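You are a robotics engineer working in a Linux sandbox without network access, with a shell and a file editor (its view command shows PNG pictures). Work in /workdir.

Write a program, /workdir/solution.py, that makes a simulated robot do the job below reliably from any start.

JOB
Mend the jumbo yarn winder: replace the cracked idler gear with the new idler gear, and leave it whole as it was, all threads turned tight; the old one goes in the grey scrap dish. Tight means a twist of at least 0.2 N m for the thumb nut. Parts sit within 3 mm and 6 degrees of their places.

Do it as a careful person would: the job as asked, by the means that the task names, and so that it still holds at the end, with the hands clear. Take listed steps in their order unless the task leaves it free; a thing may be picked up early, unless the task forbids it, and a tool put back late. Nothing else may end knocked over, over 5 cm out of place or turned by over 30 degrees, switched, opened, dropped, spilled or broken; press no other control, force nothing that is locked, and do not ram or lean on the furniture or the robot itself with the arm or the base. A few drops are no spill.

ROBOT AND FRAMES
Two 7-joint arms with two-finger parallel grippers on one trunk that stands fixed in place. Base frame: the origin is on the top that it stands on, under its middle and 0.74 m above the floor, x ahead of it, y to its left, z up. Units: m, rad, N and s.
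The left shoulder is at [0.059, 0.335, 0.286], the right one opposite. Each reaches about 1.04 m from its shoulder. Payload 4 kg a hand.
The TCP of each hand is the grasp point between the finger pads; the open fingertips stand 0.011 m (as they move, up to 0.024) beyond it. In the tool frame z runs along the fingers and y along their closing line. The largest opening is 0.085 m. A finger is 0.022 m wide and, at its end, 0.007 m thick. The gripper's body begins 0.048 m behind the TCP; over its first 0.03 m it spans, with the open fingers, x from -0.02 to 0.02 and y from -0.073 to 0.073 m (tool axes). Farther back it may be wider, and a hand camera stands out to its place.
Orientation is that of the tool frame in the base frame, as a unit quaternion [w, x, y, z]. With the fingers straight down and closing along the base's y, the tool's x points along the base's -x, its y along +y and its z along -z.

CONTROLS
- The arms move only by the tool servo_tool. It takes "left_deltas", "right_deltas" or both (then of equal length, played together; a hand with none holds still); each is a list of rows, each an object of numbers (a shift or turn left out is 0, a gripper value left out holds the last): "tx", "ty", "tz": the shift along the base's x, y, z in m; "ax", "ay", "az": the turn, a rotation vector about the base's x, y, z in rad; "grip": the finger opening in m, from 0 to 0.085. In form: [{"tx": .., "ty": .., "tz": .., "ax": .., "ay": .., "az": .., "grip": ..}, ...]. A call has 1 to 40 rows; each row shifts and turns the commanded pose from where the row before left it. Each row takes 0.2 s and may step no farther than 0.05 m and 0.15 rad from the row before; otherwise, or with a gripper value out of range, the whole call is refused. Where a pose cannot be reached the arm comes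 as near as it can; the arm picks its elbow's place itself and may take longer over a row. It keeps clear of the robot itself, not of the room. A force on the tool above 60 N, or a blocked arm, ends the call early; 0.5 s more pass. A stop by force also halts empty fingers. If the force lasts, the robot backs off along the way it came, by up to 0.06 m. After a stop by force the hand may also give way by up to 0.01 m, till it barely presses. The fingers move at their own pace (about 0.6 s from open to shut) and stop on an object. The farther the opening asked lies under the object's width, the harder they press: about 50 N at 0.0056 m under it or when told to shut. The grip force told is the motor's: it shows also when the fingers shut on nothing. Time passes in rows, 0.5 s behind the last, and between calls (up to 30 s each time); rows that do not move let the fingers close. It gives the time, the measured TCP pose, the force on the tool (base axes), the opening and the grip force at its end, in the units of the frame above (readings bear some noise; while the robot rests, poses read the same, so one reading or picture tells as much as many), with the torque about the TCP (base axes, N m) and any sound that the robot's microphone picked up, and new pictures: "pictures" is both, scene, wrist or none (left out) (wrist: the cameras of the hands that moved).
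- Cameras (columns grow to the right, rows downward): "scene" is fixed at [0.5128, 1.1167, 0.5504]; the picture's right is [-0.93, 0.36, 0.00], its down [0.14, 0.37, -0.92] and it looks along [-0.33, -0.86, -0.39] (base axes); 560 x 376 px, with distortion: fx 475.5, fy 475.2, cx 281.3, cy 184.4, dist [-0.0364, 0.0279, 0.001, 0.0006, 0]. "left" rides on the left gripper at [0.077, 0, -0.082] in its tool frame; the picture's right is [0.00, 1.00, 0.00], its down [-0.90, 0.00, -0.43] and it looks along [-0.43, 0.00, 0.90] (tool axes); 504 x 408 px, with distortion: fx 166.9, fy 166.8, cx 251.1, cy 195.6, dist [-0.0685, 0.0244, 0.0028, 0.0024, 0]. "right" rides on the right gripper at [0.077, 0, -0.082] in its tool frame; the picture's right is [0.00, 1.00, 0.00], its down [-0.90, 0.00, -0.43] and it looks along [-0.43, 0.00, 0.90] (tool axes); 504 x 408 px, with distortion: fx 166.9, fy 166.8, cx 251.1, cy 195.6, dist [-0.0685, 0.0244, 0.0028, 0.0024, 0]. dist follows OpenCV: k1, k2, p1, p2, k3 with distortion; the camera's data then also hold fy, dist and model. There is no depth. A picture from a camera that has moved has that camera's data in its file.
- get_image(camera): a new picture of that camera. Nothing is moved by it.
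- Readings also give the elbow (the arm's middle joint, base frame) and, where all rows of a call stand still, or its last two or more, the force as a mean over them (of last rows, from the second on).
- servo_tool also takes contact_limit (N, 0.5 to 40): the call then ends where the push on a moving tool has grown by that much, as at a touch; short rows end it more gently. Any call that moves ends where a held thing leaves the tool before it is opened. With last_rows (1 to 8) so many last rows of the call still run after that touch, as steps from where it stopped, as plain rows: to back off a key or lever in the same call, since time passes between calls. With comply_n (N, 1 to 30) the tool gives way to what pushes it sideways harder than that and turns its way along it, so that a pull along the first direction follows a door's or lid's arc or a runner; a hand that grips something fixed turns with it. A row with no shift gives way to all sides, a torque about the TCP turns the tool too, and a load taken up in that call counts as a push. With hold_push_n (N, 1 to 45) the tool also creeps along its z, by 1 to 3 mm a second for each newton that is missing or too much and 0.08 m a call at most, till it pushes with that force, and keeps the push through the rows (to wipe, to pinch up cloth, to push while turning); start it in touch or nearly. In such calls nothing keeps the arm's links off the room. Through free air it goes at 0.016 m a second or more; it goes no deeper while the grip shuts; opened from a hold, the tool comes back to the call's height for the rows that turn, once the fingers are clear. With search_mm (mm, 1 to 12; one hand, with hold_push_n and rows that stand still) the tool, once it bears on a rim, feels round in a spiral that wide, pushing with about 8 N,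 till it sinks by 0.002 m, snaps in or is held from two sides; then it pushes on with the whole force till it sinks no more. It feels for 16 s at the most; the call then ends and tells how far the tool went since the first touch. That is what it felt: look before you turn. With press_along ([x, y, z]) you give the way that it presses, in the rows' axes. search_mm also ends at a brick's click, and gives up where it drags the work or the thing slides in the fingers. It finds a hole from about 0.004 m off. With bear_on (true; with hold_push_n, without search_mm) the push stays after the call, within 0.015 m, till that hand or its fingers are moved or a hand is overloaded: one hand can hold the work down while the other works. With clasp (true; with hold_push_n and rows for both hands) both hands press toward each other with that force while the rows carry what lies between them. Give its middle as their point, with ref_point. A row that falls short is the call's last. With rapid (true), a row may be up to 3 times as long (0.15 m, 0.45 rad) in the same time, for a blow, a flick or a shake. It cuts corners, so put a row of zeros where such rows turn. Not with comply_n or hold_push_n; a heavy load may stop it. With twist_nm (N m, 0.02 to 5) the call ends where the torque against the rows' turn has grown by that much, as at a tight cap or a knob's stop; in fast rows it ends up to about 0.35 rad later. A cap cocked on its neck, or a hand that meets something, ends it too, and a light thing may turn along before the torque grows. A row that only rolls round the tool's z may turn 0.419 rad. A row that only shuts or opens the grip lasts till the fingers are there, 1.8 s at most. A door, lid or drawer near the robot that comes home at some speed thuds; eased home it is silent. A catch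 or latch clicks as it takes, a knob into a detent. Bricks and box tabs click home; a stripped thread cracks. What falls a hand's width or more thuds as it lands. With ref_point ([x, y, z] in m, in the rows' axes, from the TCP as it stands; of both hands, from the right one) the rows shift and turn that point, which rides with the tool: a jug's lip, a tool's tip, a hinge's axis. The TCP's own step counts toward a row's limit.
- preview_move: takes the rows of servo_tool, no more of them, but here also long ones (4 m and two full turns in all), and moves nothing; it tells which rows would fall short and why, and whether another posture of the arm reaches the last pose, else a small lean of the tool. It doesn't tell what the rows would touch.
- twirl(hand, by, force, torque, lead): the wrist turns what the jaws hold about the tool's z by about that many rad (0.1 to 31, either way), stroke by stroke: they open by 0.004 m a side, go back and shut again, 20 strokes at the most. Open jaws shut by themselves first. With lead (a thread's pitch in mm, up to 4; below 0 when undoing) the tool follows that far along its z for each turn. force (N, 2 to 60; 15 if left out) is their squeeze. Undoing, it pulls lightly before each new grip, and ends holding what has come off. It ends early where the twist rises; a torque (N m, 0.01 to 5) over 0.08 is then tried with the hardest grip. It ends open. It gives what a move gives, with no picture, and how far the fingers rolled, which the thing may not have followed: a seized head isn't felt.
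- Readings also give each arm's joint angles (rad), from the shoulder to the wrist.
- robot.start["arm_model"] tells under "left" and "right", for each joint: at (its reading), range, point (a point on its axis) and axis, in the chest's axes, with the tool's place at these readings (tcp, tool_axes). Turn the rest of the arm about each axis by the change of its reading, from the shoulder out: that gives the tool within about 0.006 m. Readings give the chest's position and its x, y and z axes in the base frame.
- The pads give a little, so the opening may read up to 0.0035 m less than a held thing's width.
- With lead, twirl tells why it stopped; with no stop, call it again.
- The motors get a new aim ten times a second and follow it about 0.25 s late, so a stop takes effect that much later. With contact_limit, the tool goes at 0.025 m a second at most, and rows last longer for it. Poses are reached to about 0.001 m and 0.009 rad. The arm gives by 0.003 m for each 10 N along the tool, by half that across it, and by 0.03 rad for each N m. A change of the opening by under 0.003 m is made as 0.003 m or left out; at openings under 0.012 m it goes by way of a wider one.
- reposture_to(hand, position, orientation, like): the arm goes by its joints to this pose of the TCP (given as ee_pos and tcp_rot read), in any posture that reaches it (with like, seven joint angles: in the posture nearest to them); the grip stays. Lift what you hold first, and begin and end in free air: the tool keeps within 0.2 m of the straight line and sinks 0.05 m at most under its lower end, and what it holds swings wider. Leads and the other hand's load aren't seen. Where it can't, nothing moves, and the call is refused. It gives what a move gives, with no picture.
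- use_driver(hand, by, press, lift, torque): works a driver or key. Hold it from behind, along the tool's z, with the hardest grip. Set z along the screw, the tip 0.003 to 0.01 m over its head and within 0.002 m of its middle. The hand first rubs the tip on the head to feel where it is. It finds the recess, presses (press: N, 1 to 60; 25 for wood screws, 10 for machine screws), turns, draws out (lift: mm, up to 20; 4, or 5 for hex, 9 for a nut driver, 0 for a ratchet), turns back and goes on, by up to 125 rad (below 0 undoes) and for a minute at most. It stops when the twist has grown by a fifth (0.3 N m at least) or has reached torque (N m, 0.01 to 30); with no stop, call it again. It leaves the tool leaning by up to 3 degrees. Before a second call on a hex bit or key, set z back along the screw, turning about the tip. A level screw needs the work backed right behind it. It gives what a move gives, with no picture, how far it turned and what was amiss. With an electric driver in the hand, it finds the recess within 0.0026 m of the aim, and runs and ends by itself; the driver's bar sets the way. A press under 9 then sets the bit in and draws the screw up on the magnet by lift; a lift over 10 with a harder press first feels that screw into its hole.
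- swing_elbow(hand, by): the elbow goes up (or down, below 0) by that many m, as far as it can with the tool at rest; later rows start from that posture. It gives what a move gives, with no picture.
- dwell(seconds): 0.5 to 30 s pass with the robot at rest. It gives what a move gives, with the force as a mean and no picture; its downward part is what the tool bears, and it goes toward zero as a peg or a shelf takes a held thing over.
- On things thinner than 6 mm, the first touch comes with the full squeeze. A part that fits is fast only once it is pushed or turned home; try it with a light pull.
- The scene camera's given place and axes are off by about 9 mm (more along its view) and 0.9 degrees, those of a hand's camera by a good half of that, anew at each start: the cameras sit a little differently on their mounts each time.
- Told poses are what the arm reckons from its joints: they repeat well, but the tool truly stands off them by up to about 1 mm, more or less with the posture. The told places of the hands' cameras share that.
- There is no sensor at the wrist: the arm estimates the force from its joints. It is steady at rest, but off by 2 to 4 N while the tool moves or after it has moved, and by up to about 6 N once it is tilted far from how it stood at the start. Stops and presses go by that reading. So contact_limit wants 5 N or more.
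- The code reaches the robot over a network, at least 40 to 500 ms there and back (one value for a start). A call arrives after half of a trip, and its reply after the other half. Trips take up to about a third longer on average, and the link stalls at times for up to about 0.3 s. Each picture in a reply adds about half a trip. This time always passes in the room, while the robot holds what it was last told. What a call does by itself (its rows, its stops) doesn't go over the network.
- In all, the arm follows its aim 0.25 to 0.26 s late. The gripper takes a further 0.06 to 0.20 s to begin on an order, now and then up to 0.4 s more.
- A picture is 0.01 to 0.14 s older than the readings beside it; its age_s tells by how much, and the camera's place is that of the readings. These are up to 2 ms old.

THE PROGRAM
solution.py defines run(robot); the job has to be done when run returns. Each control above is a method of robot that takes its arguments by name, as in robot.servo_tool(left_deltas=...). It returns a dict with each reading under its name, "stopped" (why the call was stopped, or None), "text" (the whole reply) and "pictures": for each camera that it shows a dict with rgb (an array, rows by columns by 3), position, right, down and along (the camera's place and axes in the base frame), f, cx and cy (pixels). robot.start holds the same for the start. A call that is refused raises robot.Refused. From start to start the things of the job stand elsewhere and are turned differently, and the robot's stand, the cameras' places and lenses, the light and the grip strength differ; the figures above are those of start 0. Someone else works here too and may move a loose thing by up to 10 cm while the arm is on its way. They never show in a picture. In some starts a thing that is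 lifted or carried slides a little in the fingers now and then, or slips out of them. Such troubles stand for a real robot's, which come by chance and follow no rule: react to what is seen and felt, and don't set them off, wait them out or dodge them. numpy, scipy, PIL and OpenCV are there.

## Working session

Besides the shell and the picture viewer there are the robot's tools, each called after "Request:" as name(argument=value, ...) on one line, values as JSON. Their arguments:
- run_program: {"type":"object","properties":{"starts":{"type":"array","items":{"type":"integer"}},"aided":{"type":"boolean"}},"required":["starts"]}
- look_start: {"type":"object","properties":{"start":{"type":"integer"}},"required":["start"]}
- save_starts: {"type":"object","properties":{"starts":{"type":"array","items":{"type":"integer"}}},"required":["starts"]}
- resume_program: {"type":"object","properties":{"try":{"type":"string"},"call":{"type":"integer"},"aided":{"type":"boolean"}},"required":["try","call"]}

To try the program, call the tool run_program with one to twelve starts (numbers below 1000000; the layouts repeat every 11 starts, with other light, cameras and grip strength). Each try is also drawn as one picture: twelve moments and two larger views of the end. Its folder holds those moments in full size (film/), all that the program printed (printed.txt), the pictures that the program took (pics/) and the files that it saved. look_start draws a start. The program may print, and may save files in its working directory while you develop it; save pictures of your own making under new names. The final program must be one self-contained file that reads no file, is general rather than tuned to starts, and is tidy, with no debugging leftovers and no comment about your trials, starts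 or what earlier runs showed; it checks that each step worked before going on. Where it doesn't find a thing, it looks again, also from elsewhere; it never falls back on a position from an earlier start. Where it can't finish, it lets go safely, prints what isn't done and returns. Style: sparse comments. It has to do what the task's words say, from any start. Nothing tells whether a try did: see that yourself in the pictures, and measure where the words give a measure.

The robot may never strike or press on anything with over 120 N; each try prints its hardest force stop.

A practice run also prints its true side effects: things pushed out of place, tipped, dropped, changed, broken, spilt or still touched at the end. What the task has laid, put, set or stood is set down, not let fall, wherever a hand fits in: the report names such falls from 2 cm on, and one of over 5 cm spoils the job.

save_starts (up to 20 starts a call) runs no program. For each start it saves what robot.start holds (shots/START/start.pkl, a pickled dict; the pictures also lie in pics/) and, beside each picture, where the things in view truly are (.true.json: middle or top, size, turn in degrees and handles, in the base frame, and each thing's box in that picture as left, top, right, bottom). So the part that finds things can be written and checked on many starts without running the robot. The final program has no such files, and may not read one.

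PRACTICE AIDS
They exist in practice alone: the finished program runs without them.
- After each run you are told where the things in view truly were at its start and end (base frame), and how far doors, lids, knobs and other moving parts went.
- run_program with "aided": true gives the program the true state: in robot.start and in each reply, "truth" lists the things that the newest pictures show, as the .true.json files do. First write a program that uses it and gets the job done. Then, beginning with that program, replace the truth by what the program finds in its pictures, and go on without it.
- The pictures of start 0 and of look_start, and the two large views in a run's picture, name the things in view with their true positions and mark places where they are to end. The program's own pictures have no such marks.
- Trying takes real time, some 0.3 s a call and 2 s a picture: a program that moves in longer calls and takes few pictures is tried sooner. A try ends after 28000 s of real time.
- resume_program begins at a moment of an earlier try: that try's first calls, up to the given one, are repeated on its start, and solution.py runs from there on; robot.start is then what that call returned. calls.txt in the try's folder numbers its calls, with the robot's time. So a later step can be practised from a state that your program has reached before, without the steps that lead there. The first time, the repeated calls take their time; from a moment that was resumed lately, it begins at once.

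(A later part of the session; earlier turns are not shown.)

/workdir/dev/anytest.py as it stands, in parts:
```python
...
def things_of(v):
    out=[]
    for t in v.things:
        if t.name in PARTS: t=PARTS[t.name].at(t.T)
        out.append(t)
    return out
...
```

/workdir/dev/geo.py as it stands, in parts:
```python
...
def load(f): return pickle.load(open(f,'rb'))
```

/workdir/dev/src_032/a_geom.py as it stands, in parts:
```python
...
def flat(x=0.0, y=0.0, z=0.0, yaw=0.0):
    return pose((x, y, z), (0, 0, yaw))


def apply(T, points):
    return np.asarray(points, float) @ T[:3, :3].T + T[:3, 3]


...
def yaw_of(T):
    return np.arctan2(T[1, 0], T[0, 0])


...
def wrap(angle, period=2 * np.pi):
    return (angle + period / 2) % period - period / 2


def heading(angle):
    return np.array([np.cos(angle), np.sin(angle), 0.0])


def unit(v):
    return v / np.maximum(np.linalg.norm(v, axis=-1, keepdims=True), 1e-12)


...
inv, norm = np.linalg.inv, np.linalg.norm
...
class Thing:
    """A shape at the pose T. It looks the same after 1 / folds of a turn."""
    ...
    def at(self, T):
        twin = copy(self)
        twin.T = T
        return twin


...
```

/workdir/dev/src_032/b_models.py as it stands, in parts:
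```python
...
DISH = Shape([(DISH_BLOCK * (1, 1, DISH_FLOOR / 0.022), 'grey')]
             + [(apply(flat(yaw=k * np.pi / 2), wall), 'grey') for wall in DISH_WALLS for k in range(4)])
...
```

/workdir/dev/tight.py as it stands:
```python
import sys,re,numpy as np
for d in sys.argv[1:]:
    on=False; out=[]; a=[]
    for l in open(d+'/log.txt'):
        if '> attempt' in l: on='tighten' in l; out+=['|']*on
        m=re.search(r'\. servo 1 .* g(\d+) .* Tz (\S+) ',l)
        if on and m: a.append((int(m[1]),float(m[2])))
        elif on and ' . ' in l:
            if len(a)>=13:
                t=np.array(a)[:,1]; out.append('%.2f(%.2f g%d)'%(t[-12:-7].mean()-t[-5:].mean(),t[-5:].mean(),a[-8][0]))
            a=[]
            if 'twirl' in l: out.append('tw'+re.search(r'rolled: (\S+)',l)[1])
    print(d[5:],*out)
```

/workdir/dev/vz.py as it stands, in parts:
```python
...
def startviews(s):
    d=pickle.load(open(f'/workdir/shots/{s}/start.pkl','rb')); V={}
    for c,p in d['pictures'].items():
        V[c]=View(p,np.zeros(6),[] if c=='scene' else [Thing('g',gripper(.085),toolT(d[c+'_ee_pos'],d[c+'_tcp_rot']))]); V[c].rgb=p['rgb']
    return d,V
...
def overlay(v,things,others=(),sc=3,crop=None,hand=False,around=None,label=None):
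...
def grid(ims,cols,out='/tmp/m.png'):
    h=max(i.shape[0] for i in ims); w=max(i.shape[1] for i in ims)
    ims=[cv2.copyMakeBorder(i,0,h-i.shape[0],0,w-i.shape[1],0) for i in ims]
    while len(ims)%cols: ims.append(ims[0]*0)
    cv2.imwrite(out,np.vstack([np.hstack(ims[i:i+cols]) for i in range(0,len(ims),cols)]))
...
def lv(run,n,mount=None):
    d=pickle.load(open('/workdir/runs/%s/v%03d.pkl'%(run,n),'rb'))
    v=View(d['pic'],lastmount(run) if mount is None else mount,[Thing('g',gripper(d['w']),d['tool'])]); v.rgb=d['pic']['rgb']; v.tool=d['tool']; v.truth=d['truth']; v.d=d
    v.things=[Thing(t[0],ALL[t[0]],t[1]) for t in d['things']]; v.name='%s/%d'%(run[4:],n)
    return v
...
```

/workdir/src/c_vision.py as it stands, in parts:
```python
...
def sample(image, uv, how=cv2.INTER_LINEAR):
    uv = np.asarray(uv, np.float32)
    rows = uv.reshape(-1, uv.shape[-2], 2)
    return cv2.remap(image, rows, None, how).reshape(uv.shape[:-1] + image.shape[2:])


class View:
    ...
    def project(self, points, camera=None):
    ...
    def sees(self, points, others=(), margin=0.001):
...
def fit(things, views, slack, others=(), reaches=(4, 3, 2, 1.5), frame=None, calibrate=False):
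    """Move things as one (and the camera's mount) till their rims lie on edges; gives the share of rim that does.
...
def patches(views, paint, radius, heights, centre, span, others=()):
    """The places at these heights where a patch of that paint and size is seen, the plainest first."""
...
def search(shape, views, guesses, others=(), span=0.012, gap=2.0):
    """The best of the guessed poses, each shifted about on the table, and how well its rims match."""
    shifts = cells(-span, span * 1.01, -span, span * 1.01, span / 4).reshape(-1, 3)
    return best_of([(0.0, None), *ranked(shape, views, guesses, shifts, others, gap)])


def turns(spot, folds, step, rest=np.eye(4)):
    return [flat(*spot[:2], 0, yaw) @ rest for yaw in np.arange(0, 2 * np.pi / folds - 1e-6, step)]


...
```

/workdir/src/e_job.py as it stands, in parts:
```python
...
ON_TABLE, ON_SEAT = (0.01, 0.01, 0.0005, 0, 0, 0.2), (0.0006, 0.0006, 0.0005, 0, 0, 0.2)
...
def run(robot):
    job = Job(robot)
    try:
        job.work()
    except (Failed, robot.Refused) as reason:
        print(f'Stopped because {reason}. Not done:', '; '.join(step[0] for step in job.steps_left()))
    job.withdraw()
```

Request:
run_program(starts=[212,210,216,16,37,133,141,200], aided=true)

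```text
start 212: the program ran to its end; ended at 438 s after 203 calls; force stops 2, the hardest at 94 N; side effects: jw scrap was pushed out of place; picture: runs/037_start212/film.png
truly, at the start (base frame, m): crank wheel middle [0.47, 0.1, 0.054], turned 90.0 degrees; spindle gear middle [0.47, 0.233, 0.05], turned 108.0 degrees; idler gear middle [0.353, -0.029, 0.014], turned 66.0 degrees; gear bridge middle [0.47, 0.211, 0.055], turned 90.0 degrees; winding head middle [0.47, 0.234, 0.125], turned 108.0 degrees; axle cap middle [0.47, 0.1, 0.051], turned 90.0 degrees; thumb nut middle [0.52, 0.187, 0.068], turned 90.0 degrees; thumb nut middle [0.42, 0.187, 0.068], turned 90.0 degrees; cracked idler gear middle [0.468, 0.187, 0.035], turned 90.0 degrees; grey scrap dish top [0.47, -0.19, 0.003], turned 90.0 degrees; winder leaflet middle [0.159, -0.019, 0.133], turned 90.0 degrees
truly, at the end (base frame, m): crank wheel middle [0.47, 0.1, 0.054], turned 90.0 degrees; spindle gear middle [0.47, 0.233, 0.05], turned 108.0 degrees; idler gear middle [0.353, -0.029, 0.014], turned 66.0 degrees; gear bridge middle [0.309, 0.403, 0.005], turned 102.0 degrees; winding head middle [0.322, 0.237, 0.062], turned 111.0 degrees; axle cap middle [0.47, 0.1, 0.051], turned 90.0 degrees; thumb nut middle [0.48, 0.377, 0.008], turned 172.0 degrees; thumb nut middle [0.356, 0.102, 0.008], turned 109.0 degrees; cracked idler gear middle [0.55, 0.432, 0.014], turned 54.0 degrees; grey scrap dish top [0.531, -0.21, 0.003], turned 53.0 degrees
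Stopped because the arm does not get where it should. Not done: set down what the hand holds; put the cracked gear in the dish; put on the new gear; put back the gear bridge; put back a thumb nut; put back a thumb nut; tighten a thumb nut; tighten a thumb nut; put back the winding head; check the result
t 438.3 looks 29

start 210: the program ran to its end; ended at 916 s after 413 calls; force stops 0; side effects: none; picture: runs/037_start210/film.png
truly, at the start (base frame, m): crank wheel middle [0.198, -0.368, 0.054], turned -45.0 degrees; spindle gear middle [0.292, -0.462, 0.05], turned -27.0 degrees; idler gear middle [0.43, -0.353, 0.014], turned 147.0 degrees; gear bridge middle [0.276, -0.446, 0.055], turned -45.0 degrees; winding head middle [0.293, -0.462, 0.125], turned -27.0 degrees; axle cap middle [0.198, -0.368, 0.051], turned -45.0 degrees; thumb nut middle [0.224, -0.464, 0.068], turned -45.0 degrees; thumb nut middle [0.295, -0.394, 0.068], turned -45.0 degrees; cracked idler gear middle [0.261, -0.428, 0.035], turned -45.0 degrees; grey scrap dish top [0.11, -0.169, 0.003], turned 128.0 degrees; winder leaflet middle [0.379, 0.018, 0.133], turned -38.0 degrees
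truly, at the end (base frame, m): crank wheel middle [0.198, -0.368, 0.054], turned -45.0 degrees; spindle gear middle [0.292, -0.462, 0.05], turned -26.0 degrees; idler gear middle [0.259, -0.428, 0.035], turned 92.0 degrees; gear bridge middle [0.277, -0.446, 0.055], turned -45.0 degrees; winding head middle [0.293, -0.463, 0.125], turned -26.0 degrees; axle cap middle [0.198, -0.368, 0.051], turned -45.0 degrees; thumb nut middle [0.224, -0.464, 0.068], turned 103.0 degrees; thumb nut middle [0.295, -0.394, 0.068], turned 42.0 degrees; cracked idler gear middle [0.11, -0.165, 0.018], turned 55.0 degrees; grey scrap dish top [0.11, -0.169, 0.003], turned 128.0 degrees; grey scrap dish middle [0.11, -0.169, 0.011], turned 128.0 degrees; winder leaflet middle [0.379, 0.018, 0.133], turned -38.0 degrees; folded orange t-shirt middle [-0.21, 0.063, 0.052], turned -45.0 degrees; folded orange t-shirt middle [-0.213, 0.069, 0.031], turned -44.0 degrees; folded orange t-shirt middle [-0.218, 0.056, 0.01], turned -46.0 degrees
t 913.7 looks 58

start 216: the program ran to its end; ended at 1214 s after 564 calls; force stops 0; side effects: none; picture: runs/037_start216/film.png
truly, at the start (base frame, m): crank wheel middle [0.47, 0.1, 0.054], turned 90.0 degrees; spindle gear middle [0.47, 0.233, 0.05], turned 108.0 degrees; idler gear middle [0.493, -0.069, 0.014], turned 147.0 degrees; gear bridge middle [0.47, 0.211, 0.055], turned 90.0 degrees; winding head middle [0.47, 0.234, 0.125], turned 108.0 degrees; axle cap middle [0.47, 0.1, 0.051], turned 90.0 degrees; thumb nut middle [0.52, 0.187, 0.068], turned 90.0 degrees; thumb nut middle [0.42, 0.187, 0.068], turned 90.0 degrees; cracked idler gear middle [0.468, 0.187, 0.035], turned 90.0 degrees; grey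 scrap dish top [0.47, -0.19, 0.003], turned 90.0 degrees; winder leaflet middle [0.187, 0.025, 0.133], turned 98.0 degrees; grey scrap dish middle [0.47, -0.19, 0.011], turned 90.0 degrees
truly, at the end (base frame, m): crank wheel middle [0.47, 0.1, 0.054], turned 90.0 degrees; idler gear middle [0.47, 0.187, 0.035], turned 90.0 degrees; gear bridge middle [0.47, 0.211, 0.055], turned 90.0 degrees; winding head middle [0.47, 0.233, 0.125], turned 110.0 degrees; axle cap middle [0.47, 0.1, 0.051], turned 90.0 degrees; thumb nut middle [0.52, 0.187, 0.068], turned -89.0 degrees; thumb nut middle [0.42, 0.187, 0.068], turned 76.0 degrees; cracked idler gear middle [0.469, -0.189, 0.018], turned 71.0 degrees; grey scrap dish top [0.47, -0.19, 0.003], turned 90.0 degrees; grey scrap dish middle [0.47, -0.19, 0.011], turned 90.0 degrees; winder leaflet middle [0.187, 0.025, 0.133], turned 98.0 degrees; folded orange t-shirt middle [0.454, -0.493, 0.052], turned 90.0 degrees; folded orange t-shirt middle [0.452, -0.5, 0.031], turned 91.0 degrees; folded orange t-shirt middle [0.464, -0.494, 0.01], turned 89.0 degrees
t 1212.7 looks 102

start 16: the program ran to its end; ended at 865 s after 438 calls; force stops 0; side effects: none; picture: runs/037_start16/film.png
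truly, at the start (base frame, m): crank wheel middle [0.47, 0.1, 0.054], turned 90.0 degrees; spindle gear middle [0.47, 0.233, 0.05], turned 108.0 degrees; idler gear middle [0.422, -0.06, 0.014], turned 81.0 degrees; gear bridge middle [0.47, 0.211, 0.055], turned 90.0 degrees; winding head middle [0.47, 0.234, 0.125], turned 108.0 degrees; axle cap middle [0.47, 0.1, 0.051], turned 90.0 degrees; thumb nut middle [0.52, 0.187, 0.068], turned 90.0 degrees; thumb nut middle [0.42, 0.187, 0.068], turned 90.0 degrees; cracked idler gear middle [0.468, 0.187, 0.035], turned 90.0 degrees; grey scrap dish top [0.47, -0.19, 0.003], turned 90.0 degrees; winder leaflet middle [0.199, -0.017, 0.133], turned 102.0 degrees; grey scrap dish middle [0.47, -0.19, 0.011], turned 90.0 degrees
truly, at the end (base frame, m): crank wheel middle [0.47, 0.1, 0.054], turned 90.0 degrees; spindle gear middle [0.47, 0.233, 0.05], turned 107.0 degrees; idler gear middle [0.471, 0.187, 0.035], turned 39.0 degrees; gear bridge middle [0.47, 0.211, 0.055], turned 90.0 degrees; winding head middle [0.47, 0.234, 0.125], turned 108.0 degrees; axle cap middle [0.47, 0.1, 0.051], turned 90.0 degrees; thumb nut middle [0.52, 0.187, 0.068], turned -158.0 degrees; cracked idler gear middle [0.469, -0.189, 0.018], turned 70.0 degrees; grey scrap dish top [0.47, -0.19, 0.003], turned 90.0 degrees; grey scrap dish middle [0.47, -0.19, 0.011], turned 90.0 degrees; winder leaflet middle [0.199, -0.017, 0.133], turned 102.0 degrees; folded orange t-shirt middle [0.454, -0.493, 0.052], turned 90.0 degrees; folded orange t-shirt middle [0.452, -0.5, 0.031], turned 91.0 degrees; folded orange t-shirt middle [0.464, -0.494, 0.01], turned 89.0 degrees
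t 865.5 looks 63

start 37: the program ran to its end; ended at 1007 s after 481 calls; force stops 0; side effects: none; picture: runs/037_start37/film.png
truly, at the start (base frame, m): crank wheel middle [0.22, 0.45, 0.054], turned 90.0 degrees; idler gear middle [0.352, 0.373, 0.014], turned 50.0 degrees; gear bridge middle [0.22, 0.561, 0.055], turned 90.0 degrees; winding head middle [0.22, 0.584, 0.125], turned 108.0 degrees; axle cap middle [0.22, 0.45, 0.051], turned 90.0 degrees; thumb nut middle [0.27, 0.537, 0.068], turned 90.0 degrees; thumb nut middle [0.17, 0.537, 0.068], turned 90.0 degrees; cracked idler gear middle [0.218, 0.537, 0.035], turned 90.0 degrees; grey scrap dish top [0.274, 0.214, 0.003], turned -145.0 degrees; grey scrap dish middle [0.274, 0.214, 0.011], turned -145.0 degrees; folded orange t-shirt middle [0.204, -0.143, 0.052], turned 90.0 degrees
truly, at the end (base frame, m): crank wheel middle [0.22, 0.45, 0.054], turned 90.0 degrees; idler gear middle [0.22, 0.536, 0.035], turned -49.0 degrees; gear bridge middle [0.22, 0.561, 0.055], turned 90.0 degrees; winding head middle [0.22, 0.584, 0.125], turned 107.0 degrees; axle cap middle [0.22, 0.45, 0.051], turned 90.0 degrees; thumb nut middle [0.27, 0.537, 0.068], turned -168.0 degrees; thumb nut middle [0.17, 0.537, 0.068], turned 164.0 degrees; cracked idler gear middle [0.272, 0.215, 0.018], turned 95.0 degrees; grey scrap dish top [0.274, 0.214, 0.003], turned -145.0 degrees; grey scrap dish middle [0.274, 0.214, 0.011], turned -145.0 degrees; folded orange t-shirt middle [0.204, -0.143, 0.052], turned 90.0 degrees; folded orange t-shirt middle [0.202, -0.15, 0.031], turned 91.0 degrees; folded orange t-shirt middle [0.214, -0.144, 0.01], turned 89.0 degrees; winder leaflet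 middle [-0.151, 0.438, 0.133], turned 99.0 degrees
t 1006.2 looks 77

start 133: the program ran to its end; ended at 813 s after 413 calls; force stops 0; side effects: none; picture: runs/037_start133/film.png
truly, at the start (base frame, m): crank wheel middle [0.198, -0.368, 0.054], turned -45.0 degrees; spindle gear middle [0.292, -0.462, 0.05], turned -27.0 degrees; idler gear middle [0.43, -0.353, 0.014], turned 147.0 degrees; gear bridge middle [0.277, -0.446, 0.055], turned -45.0 degrees; winding head middle [0.293, -0.462, 0.125], turned -27.0 degrees; axle cap middle [0.198, -0.368, 0.051], turned -45.0 degrees; thumb nut middle [0.224, -0.464, 0.068], turned -45.0 degrees; thumb nut middle [0.295, -0.393, 0.068], turned -45.0 degrees; cracked idler gear middle [0.261, -0.428, 0.035], turned -45.0 degrees; grey scrap dish top [0.11, -0.169, 0.003], turned 128.0 degrees; winder leaflet middle [0.379, 0.018, 0.133], turned -38.0 degrees
truly, at the end (base frame, m): crank wheel middle [0.198, -0.368, 0.054], turned -45.0 degrees; spindle gear middle [0.292, -0.462, 0.05], turned -26.0 degrees; idler gear middle [0.259, -0.429, 0.035], turned 94.0 degrees; gear bridge middle [0.277, -0.446, 0.055], turned -45.0 degrees; winding head middle [0.293, -0.462, 0.125], turned -26.0 degrees; axle cap middle [0.198, -0.368, 0.051], turned -45.0 degrees; thumb nut middle [0.224, -0.464, 0.068], turned 100.0 degrees; thumb nut middle [0.295, -0.393, 0.068], turned 67.0 degrees; cracked idler gear middle [0.11, -0.166, 0.018], turned 54.0 degrees; grey scrap dish top [0.11, -0.169, 0.003], turned 128.0 degrees; grey scrap dish middle [0.11, -0.169, 0.011], turned 128.0 degrees; winder leaflet middle [0.379, 0.018, 0.133], turned -38.0 degrees
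t 812.6 looks 58

start 141: the program ran to its end; ended at 941 s after 431 calls; force stops 0; side effects: none; picture: runs/037_start141/film.png
truly, at the start (base frame, m): crank wheel middle [0.22, 0.45, 0.054], turned 90.0 degrees; spindle gear middle [0.22, 0.583, 0.05], turned 108.0 degrees; idler gear middle [0.291, 0.29, 0.014], turned -136.0 degrees; gear bridge middle [0.22, 0.561, 0.055], turned 90.0 degrees; winding head middle [0.22, 0.584, 0.125], turned 108.0 degrees; axle cap middle [0.22, 0.45, 0.051], turned 90.0 degrees; thumb nut middle [0.27, 0.537, 0.068], turned 90.0 degrees; thumb nut middle [0.17, 0.537, 0.068], turned 90.0 degrees; cracked idler gear middle [0.218, 0.537, 0.035], turned 90.0 degrees; grey scrap dish top [0.22, 0.16, 0.003], turned 90.0 degrees
truly, at the end (base frame, m): crank wheel middle [0.22, 0.45, 0.054], turned 90.0 degrees; spindle gear middle [0.22, 0.583, 0.05], turned 107.0 degrees; idler gear middle [0.22, 0.537, 0.035], turned 145.0 degrees; gear bridge middle [0.22, 0.561, 0.055], turned 90.0 degrees; winding head middle [0.22, 0.584, 0.125], turned 107.0 degrees; axle cap middle [0.22, 0.45, 0.051], turned 90.0 degrees; thumb nut middle [0.27, 0.537, 0.068], turned 42.0 degrees; thumb nut middle [0.17, 0.537, 0.068], turned -155.0 degrees; cracked idler gear middle [0.219, 0.161, 0.018], turned 76.0 degrees; grey scrap dish top [0.22, 0.16, 0.003], turned 90.0 degrees; grey scrap dish middle [0.22, 0.16, 0.011], turned 90.0 degrees; folded orange t-shirt middle [0.204, -0.143, 0.052], turned 90.0 degrees; folded orange t-shirt middle [0.202, -0.15, 0.031], turned 91.0 degrees; folded orange t-shirt middle [0.214, -0.144, 0.01], turned 89.0 degrees; winder leaflet middle [-0.155, 0.395,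 0.133], turned 97.0 degrees
t 939.8 looks 61

start 200: the program ran to its end; ended at 1038 s after 510 calls; force stops 0; side effects: none; picture: runs/037_start200/film.png
truly, at the start (base frame, m): crank wheel middle [0.22, 0.45, 0.054], turned 90.0 degrees; spindle gear middle [0.22, 0.583, 0.05], turned 108.0 degrees; idler gear middle [0.332, 0.287, 0.014], turned -119.0 degrees; gear bridge middle [0.22, 0.561, 0.055], turned 90.0 degrees; winding head middle [0.22, 0.584, 0.125], turned 108.0 degrees; axle cap middle [0.22, 0.45, 0.051], turned 90.0 degrees; thumb nut middle [0.27, 0.537, 0.068], turned 90.0 degrees; thumb nut middle [0.17, 0.537, 0.068], turned 90.0 degrees; cracked idler gear middle [0.218, 0.537, 0.035], turned 90.0 degrees; grey scrap dish top [0.202, 0.264, 0.003], turned 173.0 degrees; folded orange t-shirt middle [0.204, -0.143, 0.052], turned 90.0 degrees
truly, at the end (base frame, m): crank wheel middle [0.22, 0.45, 0.054], turned 90.0 degrees; spindle gear middle [0.22, 0.583, 0.05], turned 107.0 degrees; idler gear middle [0.22, 0.537, 0.035], turned 174.0 degrees; gear bridge middle [0.22, 0.561, 0.055], turned 90.0 degrees; winding head middle [0.22, 0.583, 0.125], turned 105.0 degrees; axle cap middle [0.22, 0.45, 0.051], turned 90.0 degrees; thumb nut middle [0.27, 0.537, 0.068], turned -145.0 degrees; thumb nut middle [0.17, 0.537, 0.068], turned -130.0 degrees; cracked idler gear middle [0.204, 0.263, 0.018], turned 97.0 degrees; grey scrap dish top [0.202, 0.264, 0.003], turned 173.0 degrees; grey scrap dish middle [0.202, 0.264, 0.011], turned 173.0 degrees; winder leaflet middle [-0.139, 0.387, 0.133], turned 95.0 degrees; folded orange t-shirt middle [0.204, -0.143, 0.052], turned 90.0 degrees
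t 1036.8 looks 81
```

```bash
cd /workdir && dev/py dev/rec2.py runs/037*; dev/py dev/tight.py runs/037*; grep -nE 'scrap dish|stopped in|> hunt|> scrap' runs/037_start212/log.txt | sed -E 's/ q \[.*\] ez....//; s/ +/ /g' | grep -v contact_limit | cut -c1-240 | head -24; dev/py -c "
from vz import *
ims=[]
for n in (0,1,2,3,4,5):
    v=lv('037_start212',n); ims.append(overlay(v,[t for t in lv('037_start212',12).things if t.name=='scrap dish'],sc=1,label=str(n)))
grid(ims,3)"
```

```text
== 037_start133 
== 037_start141 hunt scrap dish [0.223  0.
== 037_start16 slid | c294!! aim_at_seat Anew() | slid
== 037_start200 slid | slid | retry | retry | retry | retry | retry | retry | retry | retry | c431!! insert Anew() | retry | retry | retry | retry | retry | retry | retry | retry
== 037_start210 
== 037_start212 hunt scrap dish [0.466  0. | c15 SHORT | c16 SHORT | c17 SHORT | c188!! scrap Failed('the arm does not get where it should') | slid
== 037_start216 
  c163 SLIP (307.3 405.5 45.3 y-78.9 t0.0) | c164!! gets_to Anew() | retry | 
  c254 SLIP (374.3 127.1 69.1 y60.3 t0.3) | c255!! gets_to Anew() | c348!! confirm Anew() | c383!! fetch Anew() | 
  c400 SLIP (313.7 311.0 40.3 y133.3 t0.1) | c401!! gets_to Anew()
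== 037_start37 slid | c304!! aim_at_seat Anew() | slid | c417!! confirm Anew()
037_start133 | 0.39(-0.09 g45) | 0.27(0.00 g45)
037_start141 | 0.35(0.02 g48) | 0.25(-0.06 g48)
037_start16 | 0.40(0.18 g42) | 0.25(0.21 g42)
037_start200 | 0.38(0.04 g46) | 0.22(0.24 g46)
037_start210 | 0.29(0.08 g38) | 0.21(0.17 g40)
037_start212
037_start216 | 0.28(0.01 g50) | 0.28(0.00 g50)
037_start37 | 0.35(0.10 g44) | 0.30(0.09 g43)
59: 26.9 c12 > spot scrap dish [v0,v1,v2,v3] [0.466 0.1866 0. ] 0.6 
62: 26.9 c12 > hunt scrap dish [0.466 0.1866 0. ] [[-0.134 -0.0334 0.015 ]
75: 44.3 c18 > spot scrap dish [v4] [-0.134 -0.0334 0.015 ] 0.3 
77: 44.3 c18 fit scrap dish [v4] (104.0 -81.4 0.0 y0.0 t0.0) -> (105.8 -82.0 0.0 y0.1 t0.0) share 0.58 
164: 88.8 c43 # OFF scrap dish [ 364.2 -108. -0. ] tool [-279.4 -257.4 0. ] tilt 0 believed 0 v11
438: 383.6 c176 > scrap 
469: 407.0 c187 . servo 9 (117.1 -93.2 201.3 y-140.2 t1.5) w24.8 g40 F [2.9, -0.7, 6.2] Tz -0.22 stops so far: 1, the hardest at 84 N | stopped in row 8 (left hand): the force on the tool passed its limit at 84 N (the readings are from afte
471: 409.3 c188 . servo 8 (124.5 -96.1 193.6 y-139.9 t2.0) w24.4 g39 F [1.1, 0.1, 3.9] Tz -0.1 stops so far: 2, the hardest at 94 N | stopped in row 8 (left hand): the force on the tool passed its limit at 94 N (the readings are from after 
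```

View /tmp/m.png

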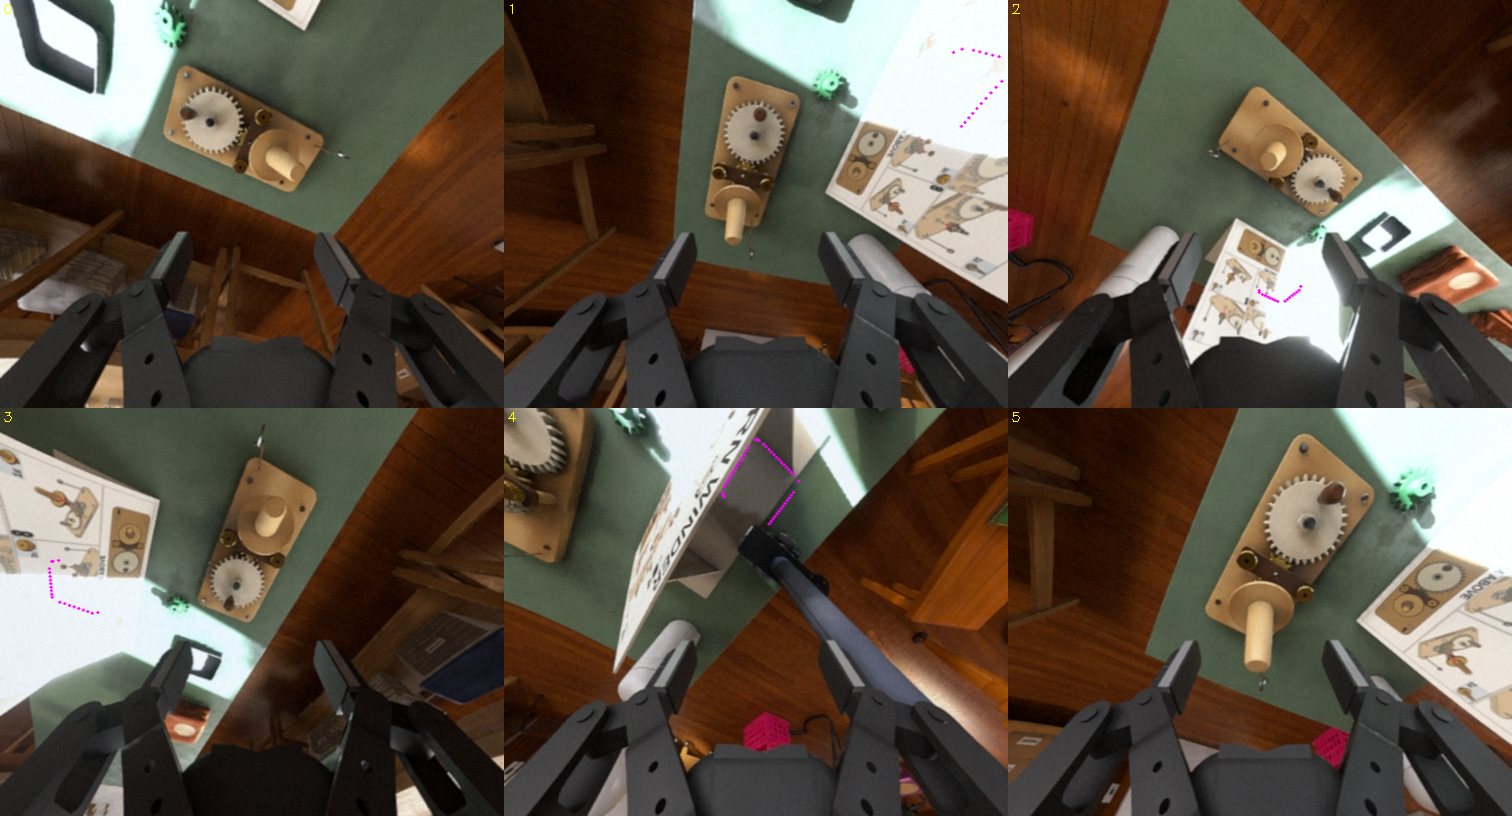

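```bash
cd /workdir && grep -h 'fit scrap dish' runs/02[89]*/log.txt runs/03*/log.txt | sed -E 's/.*dish \[(v[0-9]+)(,?).*share ([0-9.]+).*/\2 \3/' | python3 -c "
import sys,numpy as np
a=[l.split() for l in sys.stdin]
for n in (2,1): x=np.sort([float(r[-1]) for r in a if len(r)==n]); print(len(x),x[:14],np.median(x))"; grep -n -A75 '> fit_head' runs/037_start200/log.txt | grep -E 'fit |search|contact_limit|OFF|> insert|> aim|sight' | sed -E 's/ q \[.*\] ez....//; s/ +/ /g; s/stopped in.*/STOP/' | cut -c1-200 | head -24; grep -E 'OFF' runs/037_start200/log.txt | cut -c1-200
```

```text
39 [0.44 0.51 0.56 0.58 0.58 0.61 0.63 0.65 0.68 0.69 0.7  0.71 0.72 0.72] 0.78
164 [0.46 0.48 0.58 0.6  0.68 0.79 0.83 0.88 0.88 0.89 0.89 0.9  0.9  0.9 ] 1.0
885- 844.0 c386 search 8 0.40 (220.6 582.9 0.0 y143.1 t0.0)
886- 844.0 c386 fit spindle [v45,v46] (220.6 582.9 0.0 y143.1 t0.0) -> (220.5 582.9 0.0 y143.2 t0.0) share 0.90 TRUE d=[ 0.5 -0.1 0.5] y108 t0 
897- 847.8 c388 fit winding head [v47] (73.8 582.4 -0.0 y111.8 t0.0) -> (73.4 582.2 -0.1 y106.2 t0.0) share 0.94 TRUE d=[ 0.1 -0.8 -0.6] y102 t0 
902- 851.8 c390 . servo 10 {'contact_limit': 8} (69.2 596.0 86.2 y106.3 t0.2) w58.4 g0 F [-0.9, -0.4, -0.8] Tz 0.21 
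907- 853.6 c392 fit winding head [v48] (73.6 582.4 -0.4 y106.2 t0.2) -> (73.7 581.4 -0.4 y106.2 t0.2) share 0.84 TRUE d=[ 0.4 -0.8 -0.9] y102 t0 
909- 855.5 c393 . servo 4 {'contact_limit': 20} (69.0 597.4 96.6 y106.3 t0.3) w32.4 g46 F [-1.6, -0.4, -1.1] Tz 0.16 
912- 855.5 c393 > insert winding head (46.6 0.0 63.0 y53.3 t0.0) [[0,0,0],[0,0,4],[0,0,-4],[0,0,8],[0,0,-8],..] 
918- 860.4 c395 > aim_at_seat (46.6 0.0 63.0 y53.3 t0.0) 
919- 860.4 c395 > sight 
921- 860.4 c396 fit winding head [v49] (219.8 582.5 91.6 y143.3 t0.3) -> (219.0 583.1 91.5 y143.3 t0.2) share 0.82 TRUE d=[-0. -0.2 -0.9] y139 t1 
922- 860.4 c396 search 54 0.53 (222.0 580.6 90.8 y143.3 t6.3)
923- 860.4 c396 fit winding head [v49] (222.0 580.6 90.8 y143.3 t6.3) -> (222.0 580.6 90.8 y143.3 t6.4) share 0.79 TRUE d=[-2.3 1.3 -2.2] y139 t1 
924- 860.4 c396 < sight v49 hold [-15.6 -0.2 87. ][ 0. 0. -0.]
925- 860.4 c396 fit frame [v49] (219.7 536.3 0.0 y89.9 t0.0) -> (219.5 535.7 0.2 y89.8 t0.0) share 0.86 
929- 864.9 c398 . servo 14 {'contact_limit': 7} (207.4 592.5 163.6 y143.3 t0.3) w32.4 g46 F [-0.2, -1.0, 2.0] Tz 0.23 STOP
932- 866.2 c399 > aim_at_seat (46.6 0.0 63.0 y57.3 t0.0) 
933- 866.2 c399 > sight 
935- 866.2 c400 fit winding head [v50] (219.1 581.9 87.3 y143.3 t0.3) -> (218.8 582.7 87.3 y143.3 t0.3) share 0.86 TRUE d=[ 0.3 0.2 -0.2] y137 t2 
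936- 866.2 c400 search 54 0.53 (222.6 579.9 86.3 y143.3 t5.7)
937- 866.2 c400 fit winding head [v50] (222.6 579.9 86.3 y143.3 t5.7) -> (221.6 580.9 85.6 y143.3 t4.7) share 0.86 TRUE d=[-1.2 1.6 -2.1] y137 t2 
938- 866.2 c400 < sight v50 hold [-14.9 0.3 87.1][ 0. 0. -0.]
939- 866.2 c400 fit frame [v50] (219.7 536.3 0.0 y89.9 t0.0) -> (219.5 535.9 0.1 y89.8 t0.0) share 0.87 
943- 870.5 c402 . servo 14 {'contact_limit': 7} (206.8 590.1 164.6 y146.9 t0.3) w32.4 g45 F [-1.6, -1.8, 0.4] Tz 0.25 STOP
1099- 934.8 c445 search 8 0.38 (220.6 582.4 0.0 y143.2 t0.0)
  60.9 c25         # OFF winding head held [-1.3 -2.1 -0.5] tool [0.6 2.4 0.5] tilt 2 believed 0 v7
 406.3 c178         # OFF cracked gear held [-2.   0.5 -1.6] tool [-0.5  2.   1.6] tilt 0 believed 0 v25
 416.9 c182       # OFF cracked gear held [-2.5 -0.  -4.9] tool [0.4 1.5 5.3] tilt 13 believed 14 v26
 416.9 c183       # OFF cracked gear held [-2.   2.4 -4.5] tool [-2.   0.8  5. ] tilt 13 believed 14 v27
 882.3 c412           # OFF winding head held [-0.6 -0.6 -2.7] tool [ 0.2 -0.8  2.7] tilt 2 believed 0 v53
 887.4 c416           # OFF winding head held [ 0.2 -1.5 -2.9] tool [-1.2 -1.   2.9] tilt 3 believed 0 v54
 914.0 c433       # OFF winding head held [-1.6 -0.9 -3.3] tool [-0.3 -1.8  3.3] tilt 2 believed 0 v58
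```

View /workdir/runs/037_start212/film.png

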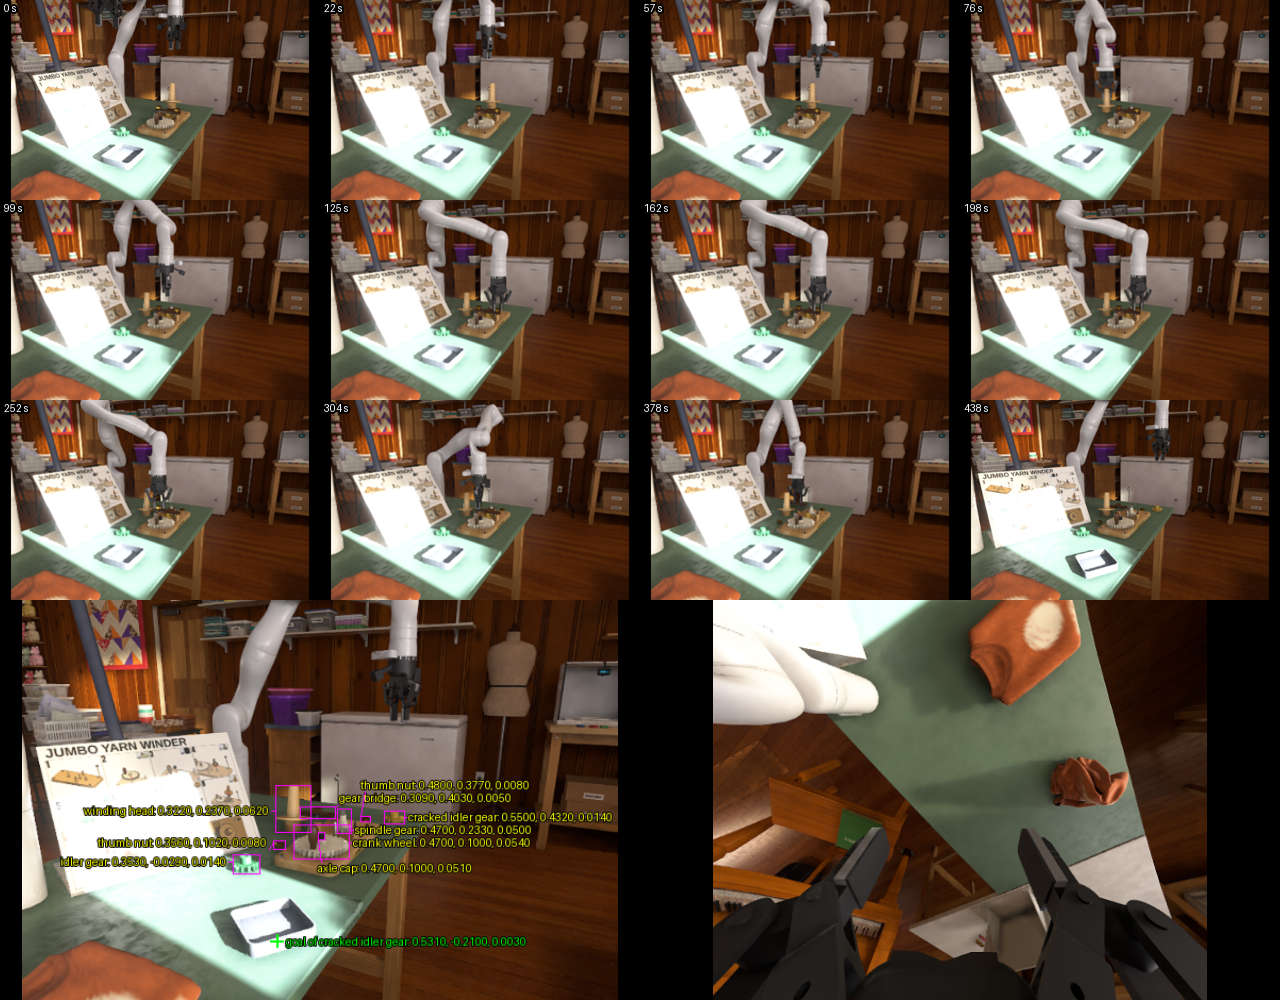

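```bash
cd /workdir && grep -E 'fit (spindle|winding head)' runs/037_start200/log.txt | sed -E 's/ +/ /g' | cut -c1-190 | head -8; grep -A25 '> note_head' runs/037_start200/log.txt | grep search; for r in runs/02[89]* runs/03[27]*; do grep -A40 '> note_head' $r/log.txt | grep -m1 'fit winding' | sed -E 's/.*-> \(.* y(\S+) t.*share (\S+) .* y(\S+) t.*/\1 \3 \2/' ; done | python3 -c "
import sys
print(*['%.0f/%s'%(float(a[0])-float(a[1]),a[2][1:]) for l in sys.stdin if len(a:=l.split())==3])"; dev/py -c "
from vz import *
ims=[]
for n in (4,5,6,45,46,47):
    v=lv('037_start200',n); ims.append(overlay(v,[t for t in lv('037_start200',6 if n<7 else 47).things if t.name==('spindle' if n in (45,46) else 'winding head')],sc=3,label=str(n),around=65))
grid(ims,3)"
```

```text
 47.0 c18 fit winding head [v4,v5] (219.3 583.5 63.0 y135.9 t0.0) -> (218.9 583.2 63.1 y135.2 t0.0) share 0.65 TRUE d=[-1.8 -0.1 -0.4] y108 t0 
 54.9 c21 fit winding head [v6] (220.3 583.3 63.0 y135.2 t0.0) -> (219.7 583.1 63.1 y135.3 t0.0) share 0.49 TRUE d=[-1. -0.1 -0.4] y108 t0 
 60.9 c25 fit winding head [v7] (220.2 583.2 64.0 y135.5 t0.3) -> (218.0 583.9 64.0 y135.4 t0.2) share 0.53 TRUE d=[-0.9 2.9 0.5] y108 t2 
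 67.5 c28 fit winding head [v8] (72.8 582.4 20.8 y129.8 t0.0) -> (74.0 580.2 20.8 y129.8 t0.0) share 0.66 TRUE d=[1.3 1. 1.3] y102 t2 
 67.5 c28 fit winding head [v8] (70.4 583.2 19.8 y129.8 t6.0) -> (72.6 581.5 20.6 y129.8 t2.3) share 0.71 TRUE d=[1.5 0.3 1.1] y102 t2 
 75.6 c33 fit winding head [v9] (72.0 582.1 0.0 y129.8 t0.0) -> (73.8 582.4 -0.0 y111.8 t0.0) share 0.80 TRUE d=[ 0.4 -0.6 -0.5] y102 t0 
 95.5 c44 fit spindle [v10,v11,v12,v13] (220.8 582.1 0.0 y144.3 t0.0) -> (220.5 582.3 0.0 y143.7 t0.0) share 0.70 TRUE d=[ 0.5 -0.7 0.5] y108 t0 
 351.5 c151 fit winding head [v19] (73.8 582.4 -0.0 y111.8 t0.0) -> (73.5 582.4 -0.5 y104.3 t0.0) share 0.87 TRUE d=[ 0.3 -0.6 -1. ] y102 t0 
  47.0 c18         search 64 0.41 (219.3 583.5 63.0 y135.9 t0.0)
-2/.76 -2/.75 -1/.80 -0/.77 2/.72 -3/.75 1/.75 -3/.80 -1/.76 1/.78 -4/.77 0/.81 -2/.79 1/.77 -1/.76 1/.79 -2/.77 0/.84 -3/.70 -1/.74 3/.67 -4/.66 -1/.79 -2/.78 -6/.73 -3/.69 -1/.74 1/.82 -3/.74 0/.60 -1/.73 -3/.73 -1/.72 -1/.72 -3/.66 -2/.70 2/.69 27/.65 -4/.73 2/.75 7/.49 -0/.80
```

View /tmp/m.png

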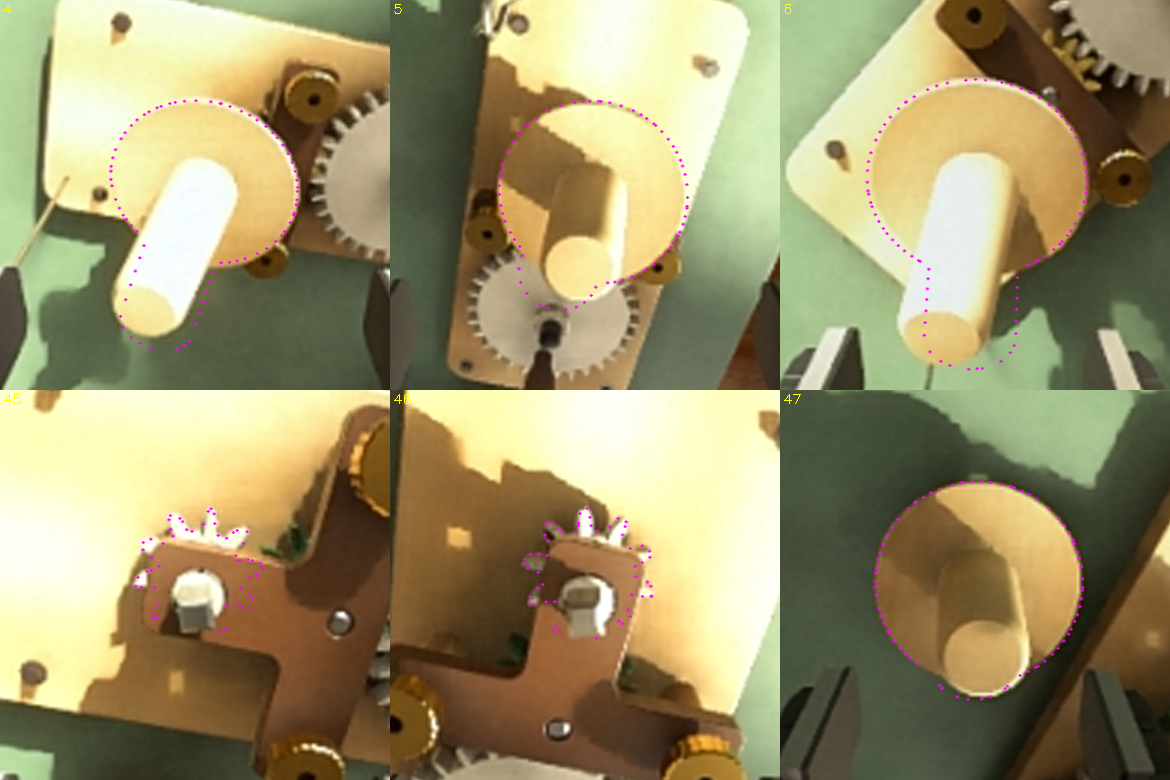

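```bash
cd /workdir && cat > dev/dish.py <<'E'
from anytest import *
W=float(sys.argv[1])
def bright(v):
    for n in ('wood','grey'): v.paint[n]=np.maximum(v.paint[n],W*v.blown)
    return v
def ring(t,V,others):
    c=t.shape.corners; p=apply(t.T,(c+0.02*unit(c*(1,1,0)))*(1,1,0)); p=np.vstack([p,apply(t.T,np.array([heading(a) for a in np.arange(0,6.28,.1)])*(t.radius+.012))])[None]
    m=np.maximum(*(np.array([np.where(v.sees(p[0],others+[t]),sample(x,v.project(p))[0],np.nan) for v in V for x in [f(v)]]) for f in (lambda v:np.float32(v.paint['table']>.3),lambda v:v.blown)))
    return np.nanmean(m)
def one(run):
    V=[bright(lv(run,n)) for n in range(6)]; th=things_of(lv(run,6)); others=[t for t in th if t.name!='scrap dish']
    tr={x['name']:x for v in V[::-1] for x in v.truth or [] if 'centre' in x}
    for x in pickle.load(open('runs/'+run+'/start.pkl','rb'))['truth']:
        if x['name']=='grey scrap dish' and 'centre' not in x: dish=np.array(x['top'])
    h=[t for t in th if t.name=='winding head'][0]; o=[t for t in th if t is not h]; e=[]
    for vs in (V[4:],V):
        T=search(h.shape,vs,[h.T@flat(yaw=y) for y in np.linspace(-np.pi,np.pi,64,endpoint=False)],o,span=.001,gap=1.5)[1]; t=h.at(T); fit([t],vs,ON_SEAT,o,(2,1.5,1.5)); e.append(np.degrees(wrap(yaw_of(t.T)-np.radians(tr['winding head']['yaw']))))
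    D=Thing('d',DISH,folds=4); V=V[:4]; res=[]
    for k,s in enumerate(patches(V,'grey',.05,[.011],th[0].T[:3,3],.6,others)[:8]):
        sc,T=search(DISH,V,turns(s,4,D.fine_turn),others,span=0.024,gap=3)
        if T is None: continue
        t=D.at(T); sh=fit([t],V,ON_TABLE,others); res.append((norm(t.T[:2,3]-dish[:2])<.01,k,sc,sh,ring(t,V,others)))
    f=lambda r:'#%d %.2f %.2f %.2f'%r[1:] if r else '-'*17
    return '%s head %3.0f %3.0f true %s false %s'%(run[:3]+run[9:].rjust(4),*e,f(max([r for r in res if r[0]],key=lambda r:r[3],default=None)),f(max([r for r in res if not r[0]],key=lambda r:r[2]+r[3]+r[4],default=None)))
cv2.setNumThreads(1)
with Pool(2) as p: print('\n'.join(p.map(one,[r[5:] for r in sys.argv[2:]],1)))
E
R="runs/037* runs/032_start13[0-9]"; dev/py dev/dish.py 0 $R > /tmp/d0 2>&1; dev/py dev/dish.py 0.5 $R > /tmp/d1 2>&1; paste /tmp/d0 <(cut -c8- /tmp/d1) | grep -v -i -E 'warn|nanmean'
```

```text
037 133 head  -1   0 true #0 0.55 0.64 1.00 false #1 0.22 0.24 0.99	 head  -1   0 true #0 0.55 0.64 1.00 false #1 0.22 0.24 0.99
037 141 head -70  -0 true #1 0.25 0.67 0.96 false #3 0.20 0.41 0.57	 head -70  -0 true #7 0.21 0.66 0.95 false #0 0.26 0.44 0.74
037  16 head  -1   1 true #0 0.42 0.43 1.00 false #1 0.12 0.31 0.68	 head  -1   1 true #0 0.42 0.43 1.00 false #1 0.21 0.45 0.65
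037 200 head   0  -1 true #0 0.51 0.77 0.99 false #1 0.23 0.33 0.89	 head   0  -1 true #0 0.51 0.77 0.99 false #1 0.23 0.32 0.95
037 210 head  -3  -0 true #0 0.53 0.93 0.99 false #1 0.23 0.48 0.90	 head  -3  -1 true #0 0.53 0.93 0.99 false #2 0.45 0.53 0.68
037 212 head  -2  -0 true #1 0.18 0.54 0.95 false #0 0.11 0.39 0.54	 head  -2  -0 true ----------------- false #1 0.23 0.29 0.92
037 216 head  -3  -1 true #0 0.49 0.67 1.00 false #7 0.14 0.28 0.49	 head  -2  -1 true #0 0.49 0.67 1.00 false #2 0.29 0.61 0.87
037  37 head   1   1 true #0 0.42 0.80 0.95 false #2 0.17 0.39 1.00	 head   1   1 true #0 0.42 0.80 0.95 false #5 0.17 0.39 1.00
032 130 head  -1  -0 true #0 0.51 0.96 0.99 false #3 0.25 0.40 0.81	 head  -1  -0 true #0 0.51 0.96 0.99 false #3 0.24 0.39 0.81
032 131 head  -1  -1 true #0 0.49 0.45 1.00 false #1 0.15 0.34 0.99	 head  -1  -1 true #0 0.49 0.45 1.00 false #1 0.14 0.34 0.86
032 132 head  -2  -1 true #0 0.57 0.87 0.97 false #1 0.22 0.31 0.81	 head  -2  -1 true #0 0.57 0.87 0.97 false #1 0.22 0.31 0.81
032 133 head  -3  -0 true #0 0.55 0.74 1.00 false #1 0.23 0.27 0.94	 head  -3  -0 true #0 0.55 0.74 1.00 false #1 0.23 0.27 0.94
032 134 head  -1   1 true #0 0.61 0.87 0.98 false #1 0.31 0.33 0.70	 head  -1   1 true #0 0.61 0.87 0.98 false #1 0.31 0.33 0.70
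032 135 head   1   0 true #0 0.30 0.81 0.97 false #2 0.19 0.46 0.75	 head   1   0 true #1 0.30 0.81 0.97 false #0 0.39 0.43 0.75
032 136 head  -3  -3 true #0 0.56 0.89 0.98 false #1 0.19 0.43 0.68	 head  -3  -3 true #0 0.56 0.89 0.98 false #1 0.19 0.43 0.68
032 137 head  -1  -0 true #0 0.30 0.44 1.00 false #3 0.20 0.53 0.61	 head  -1  -0 true #0 0.30 0.44 1.00 false #3 0.32 0.62 0.77
032 138 head  -1   1 true #0 0.56 0.95 0.98 false #1 0.30 0.35 0.74	 head  -1   1 true #0 0.56 0.95 0.98 false #1 0.30 0.35 0.74
032 139 head  -1  -1 true #0 0.51 0.82 1.00 false #3 0.25 0.29 0.59	 head  -1  -1 true #0 0.51 0.82 1.00 false #3 0.25 0.29 0.59
```

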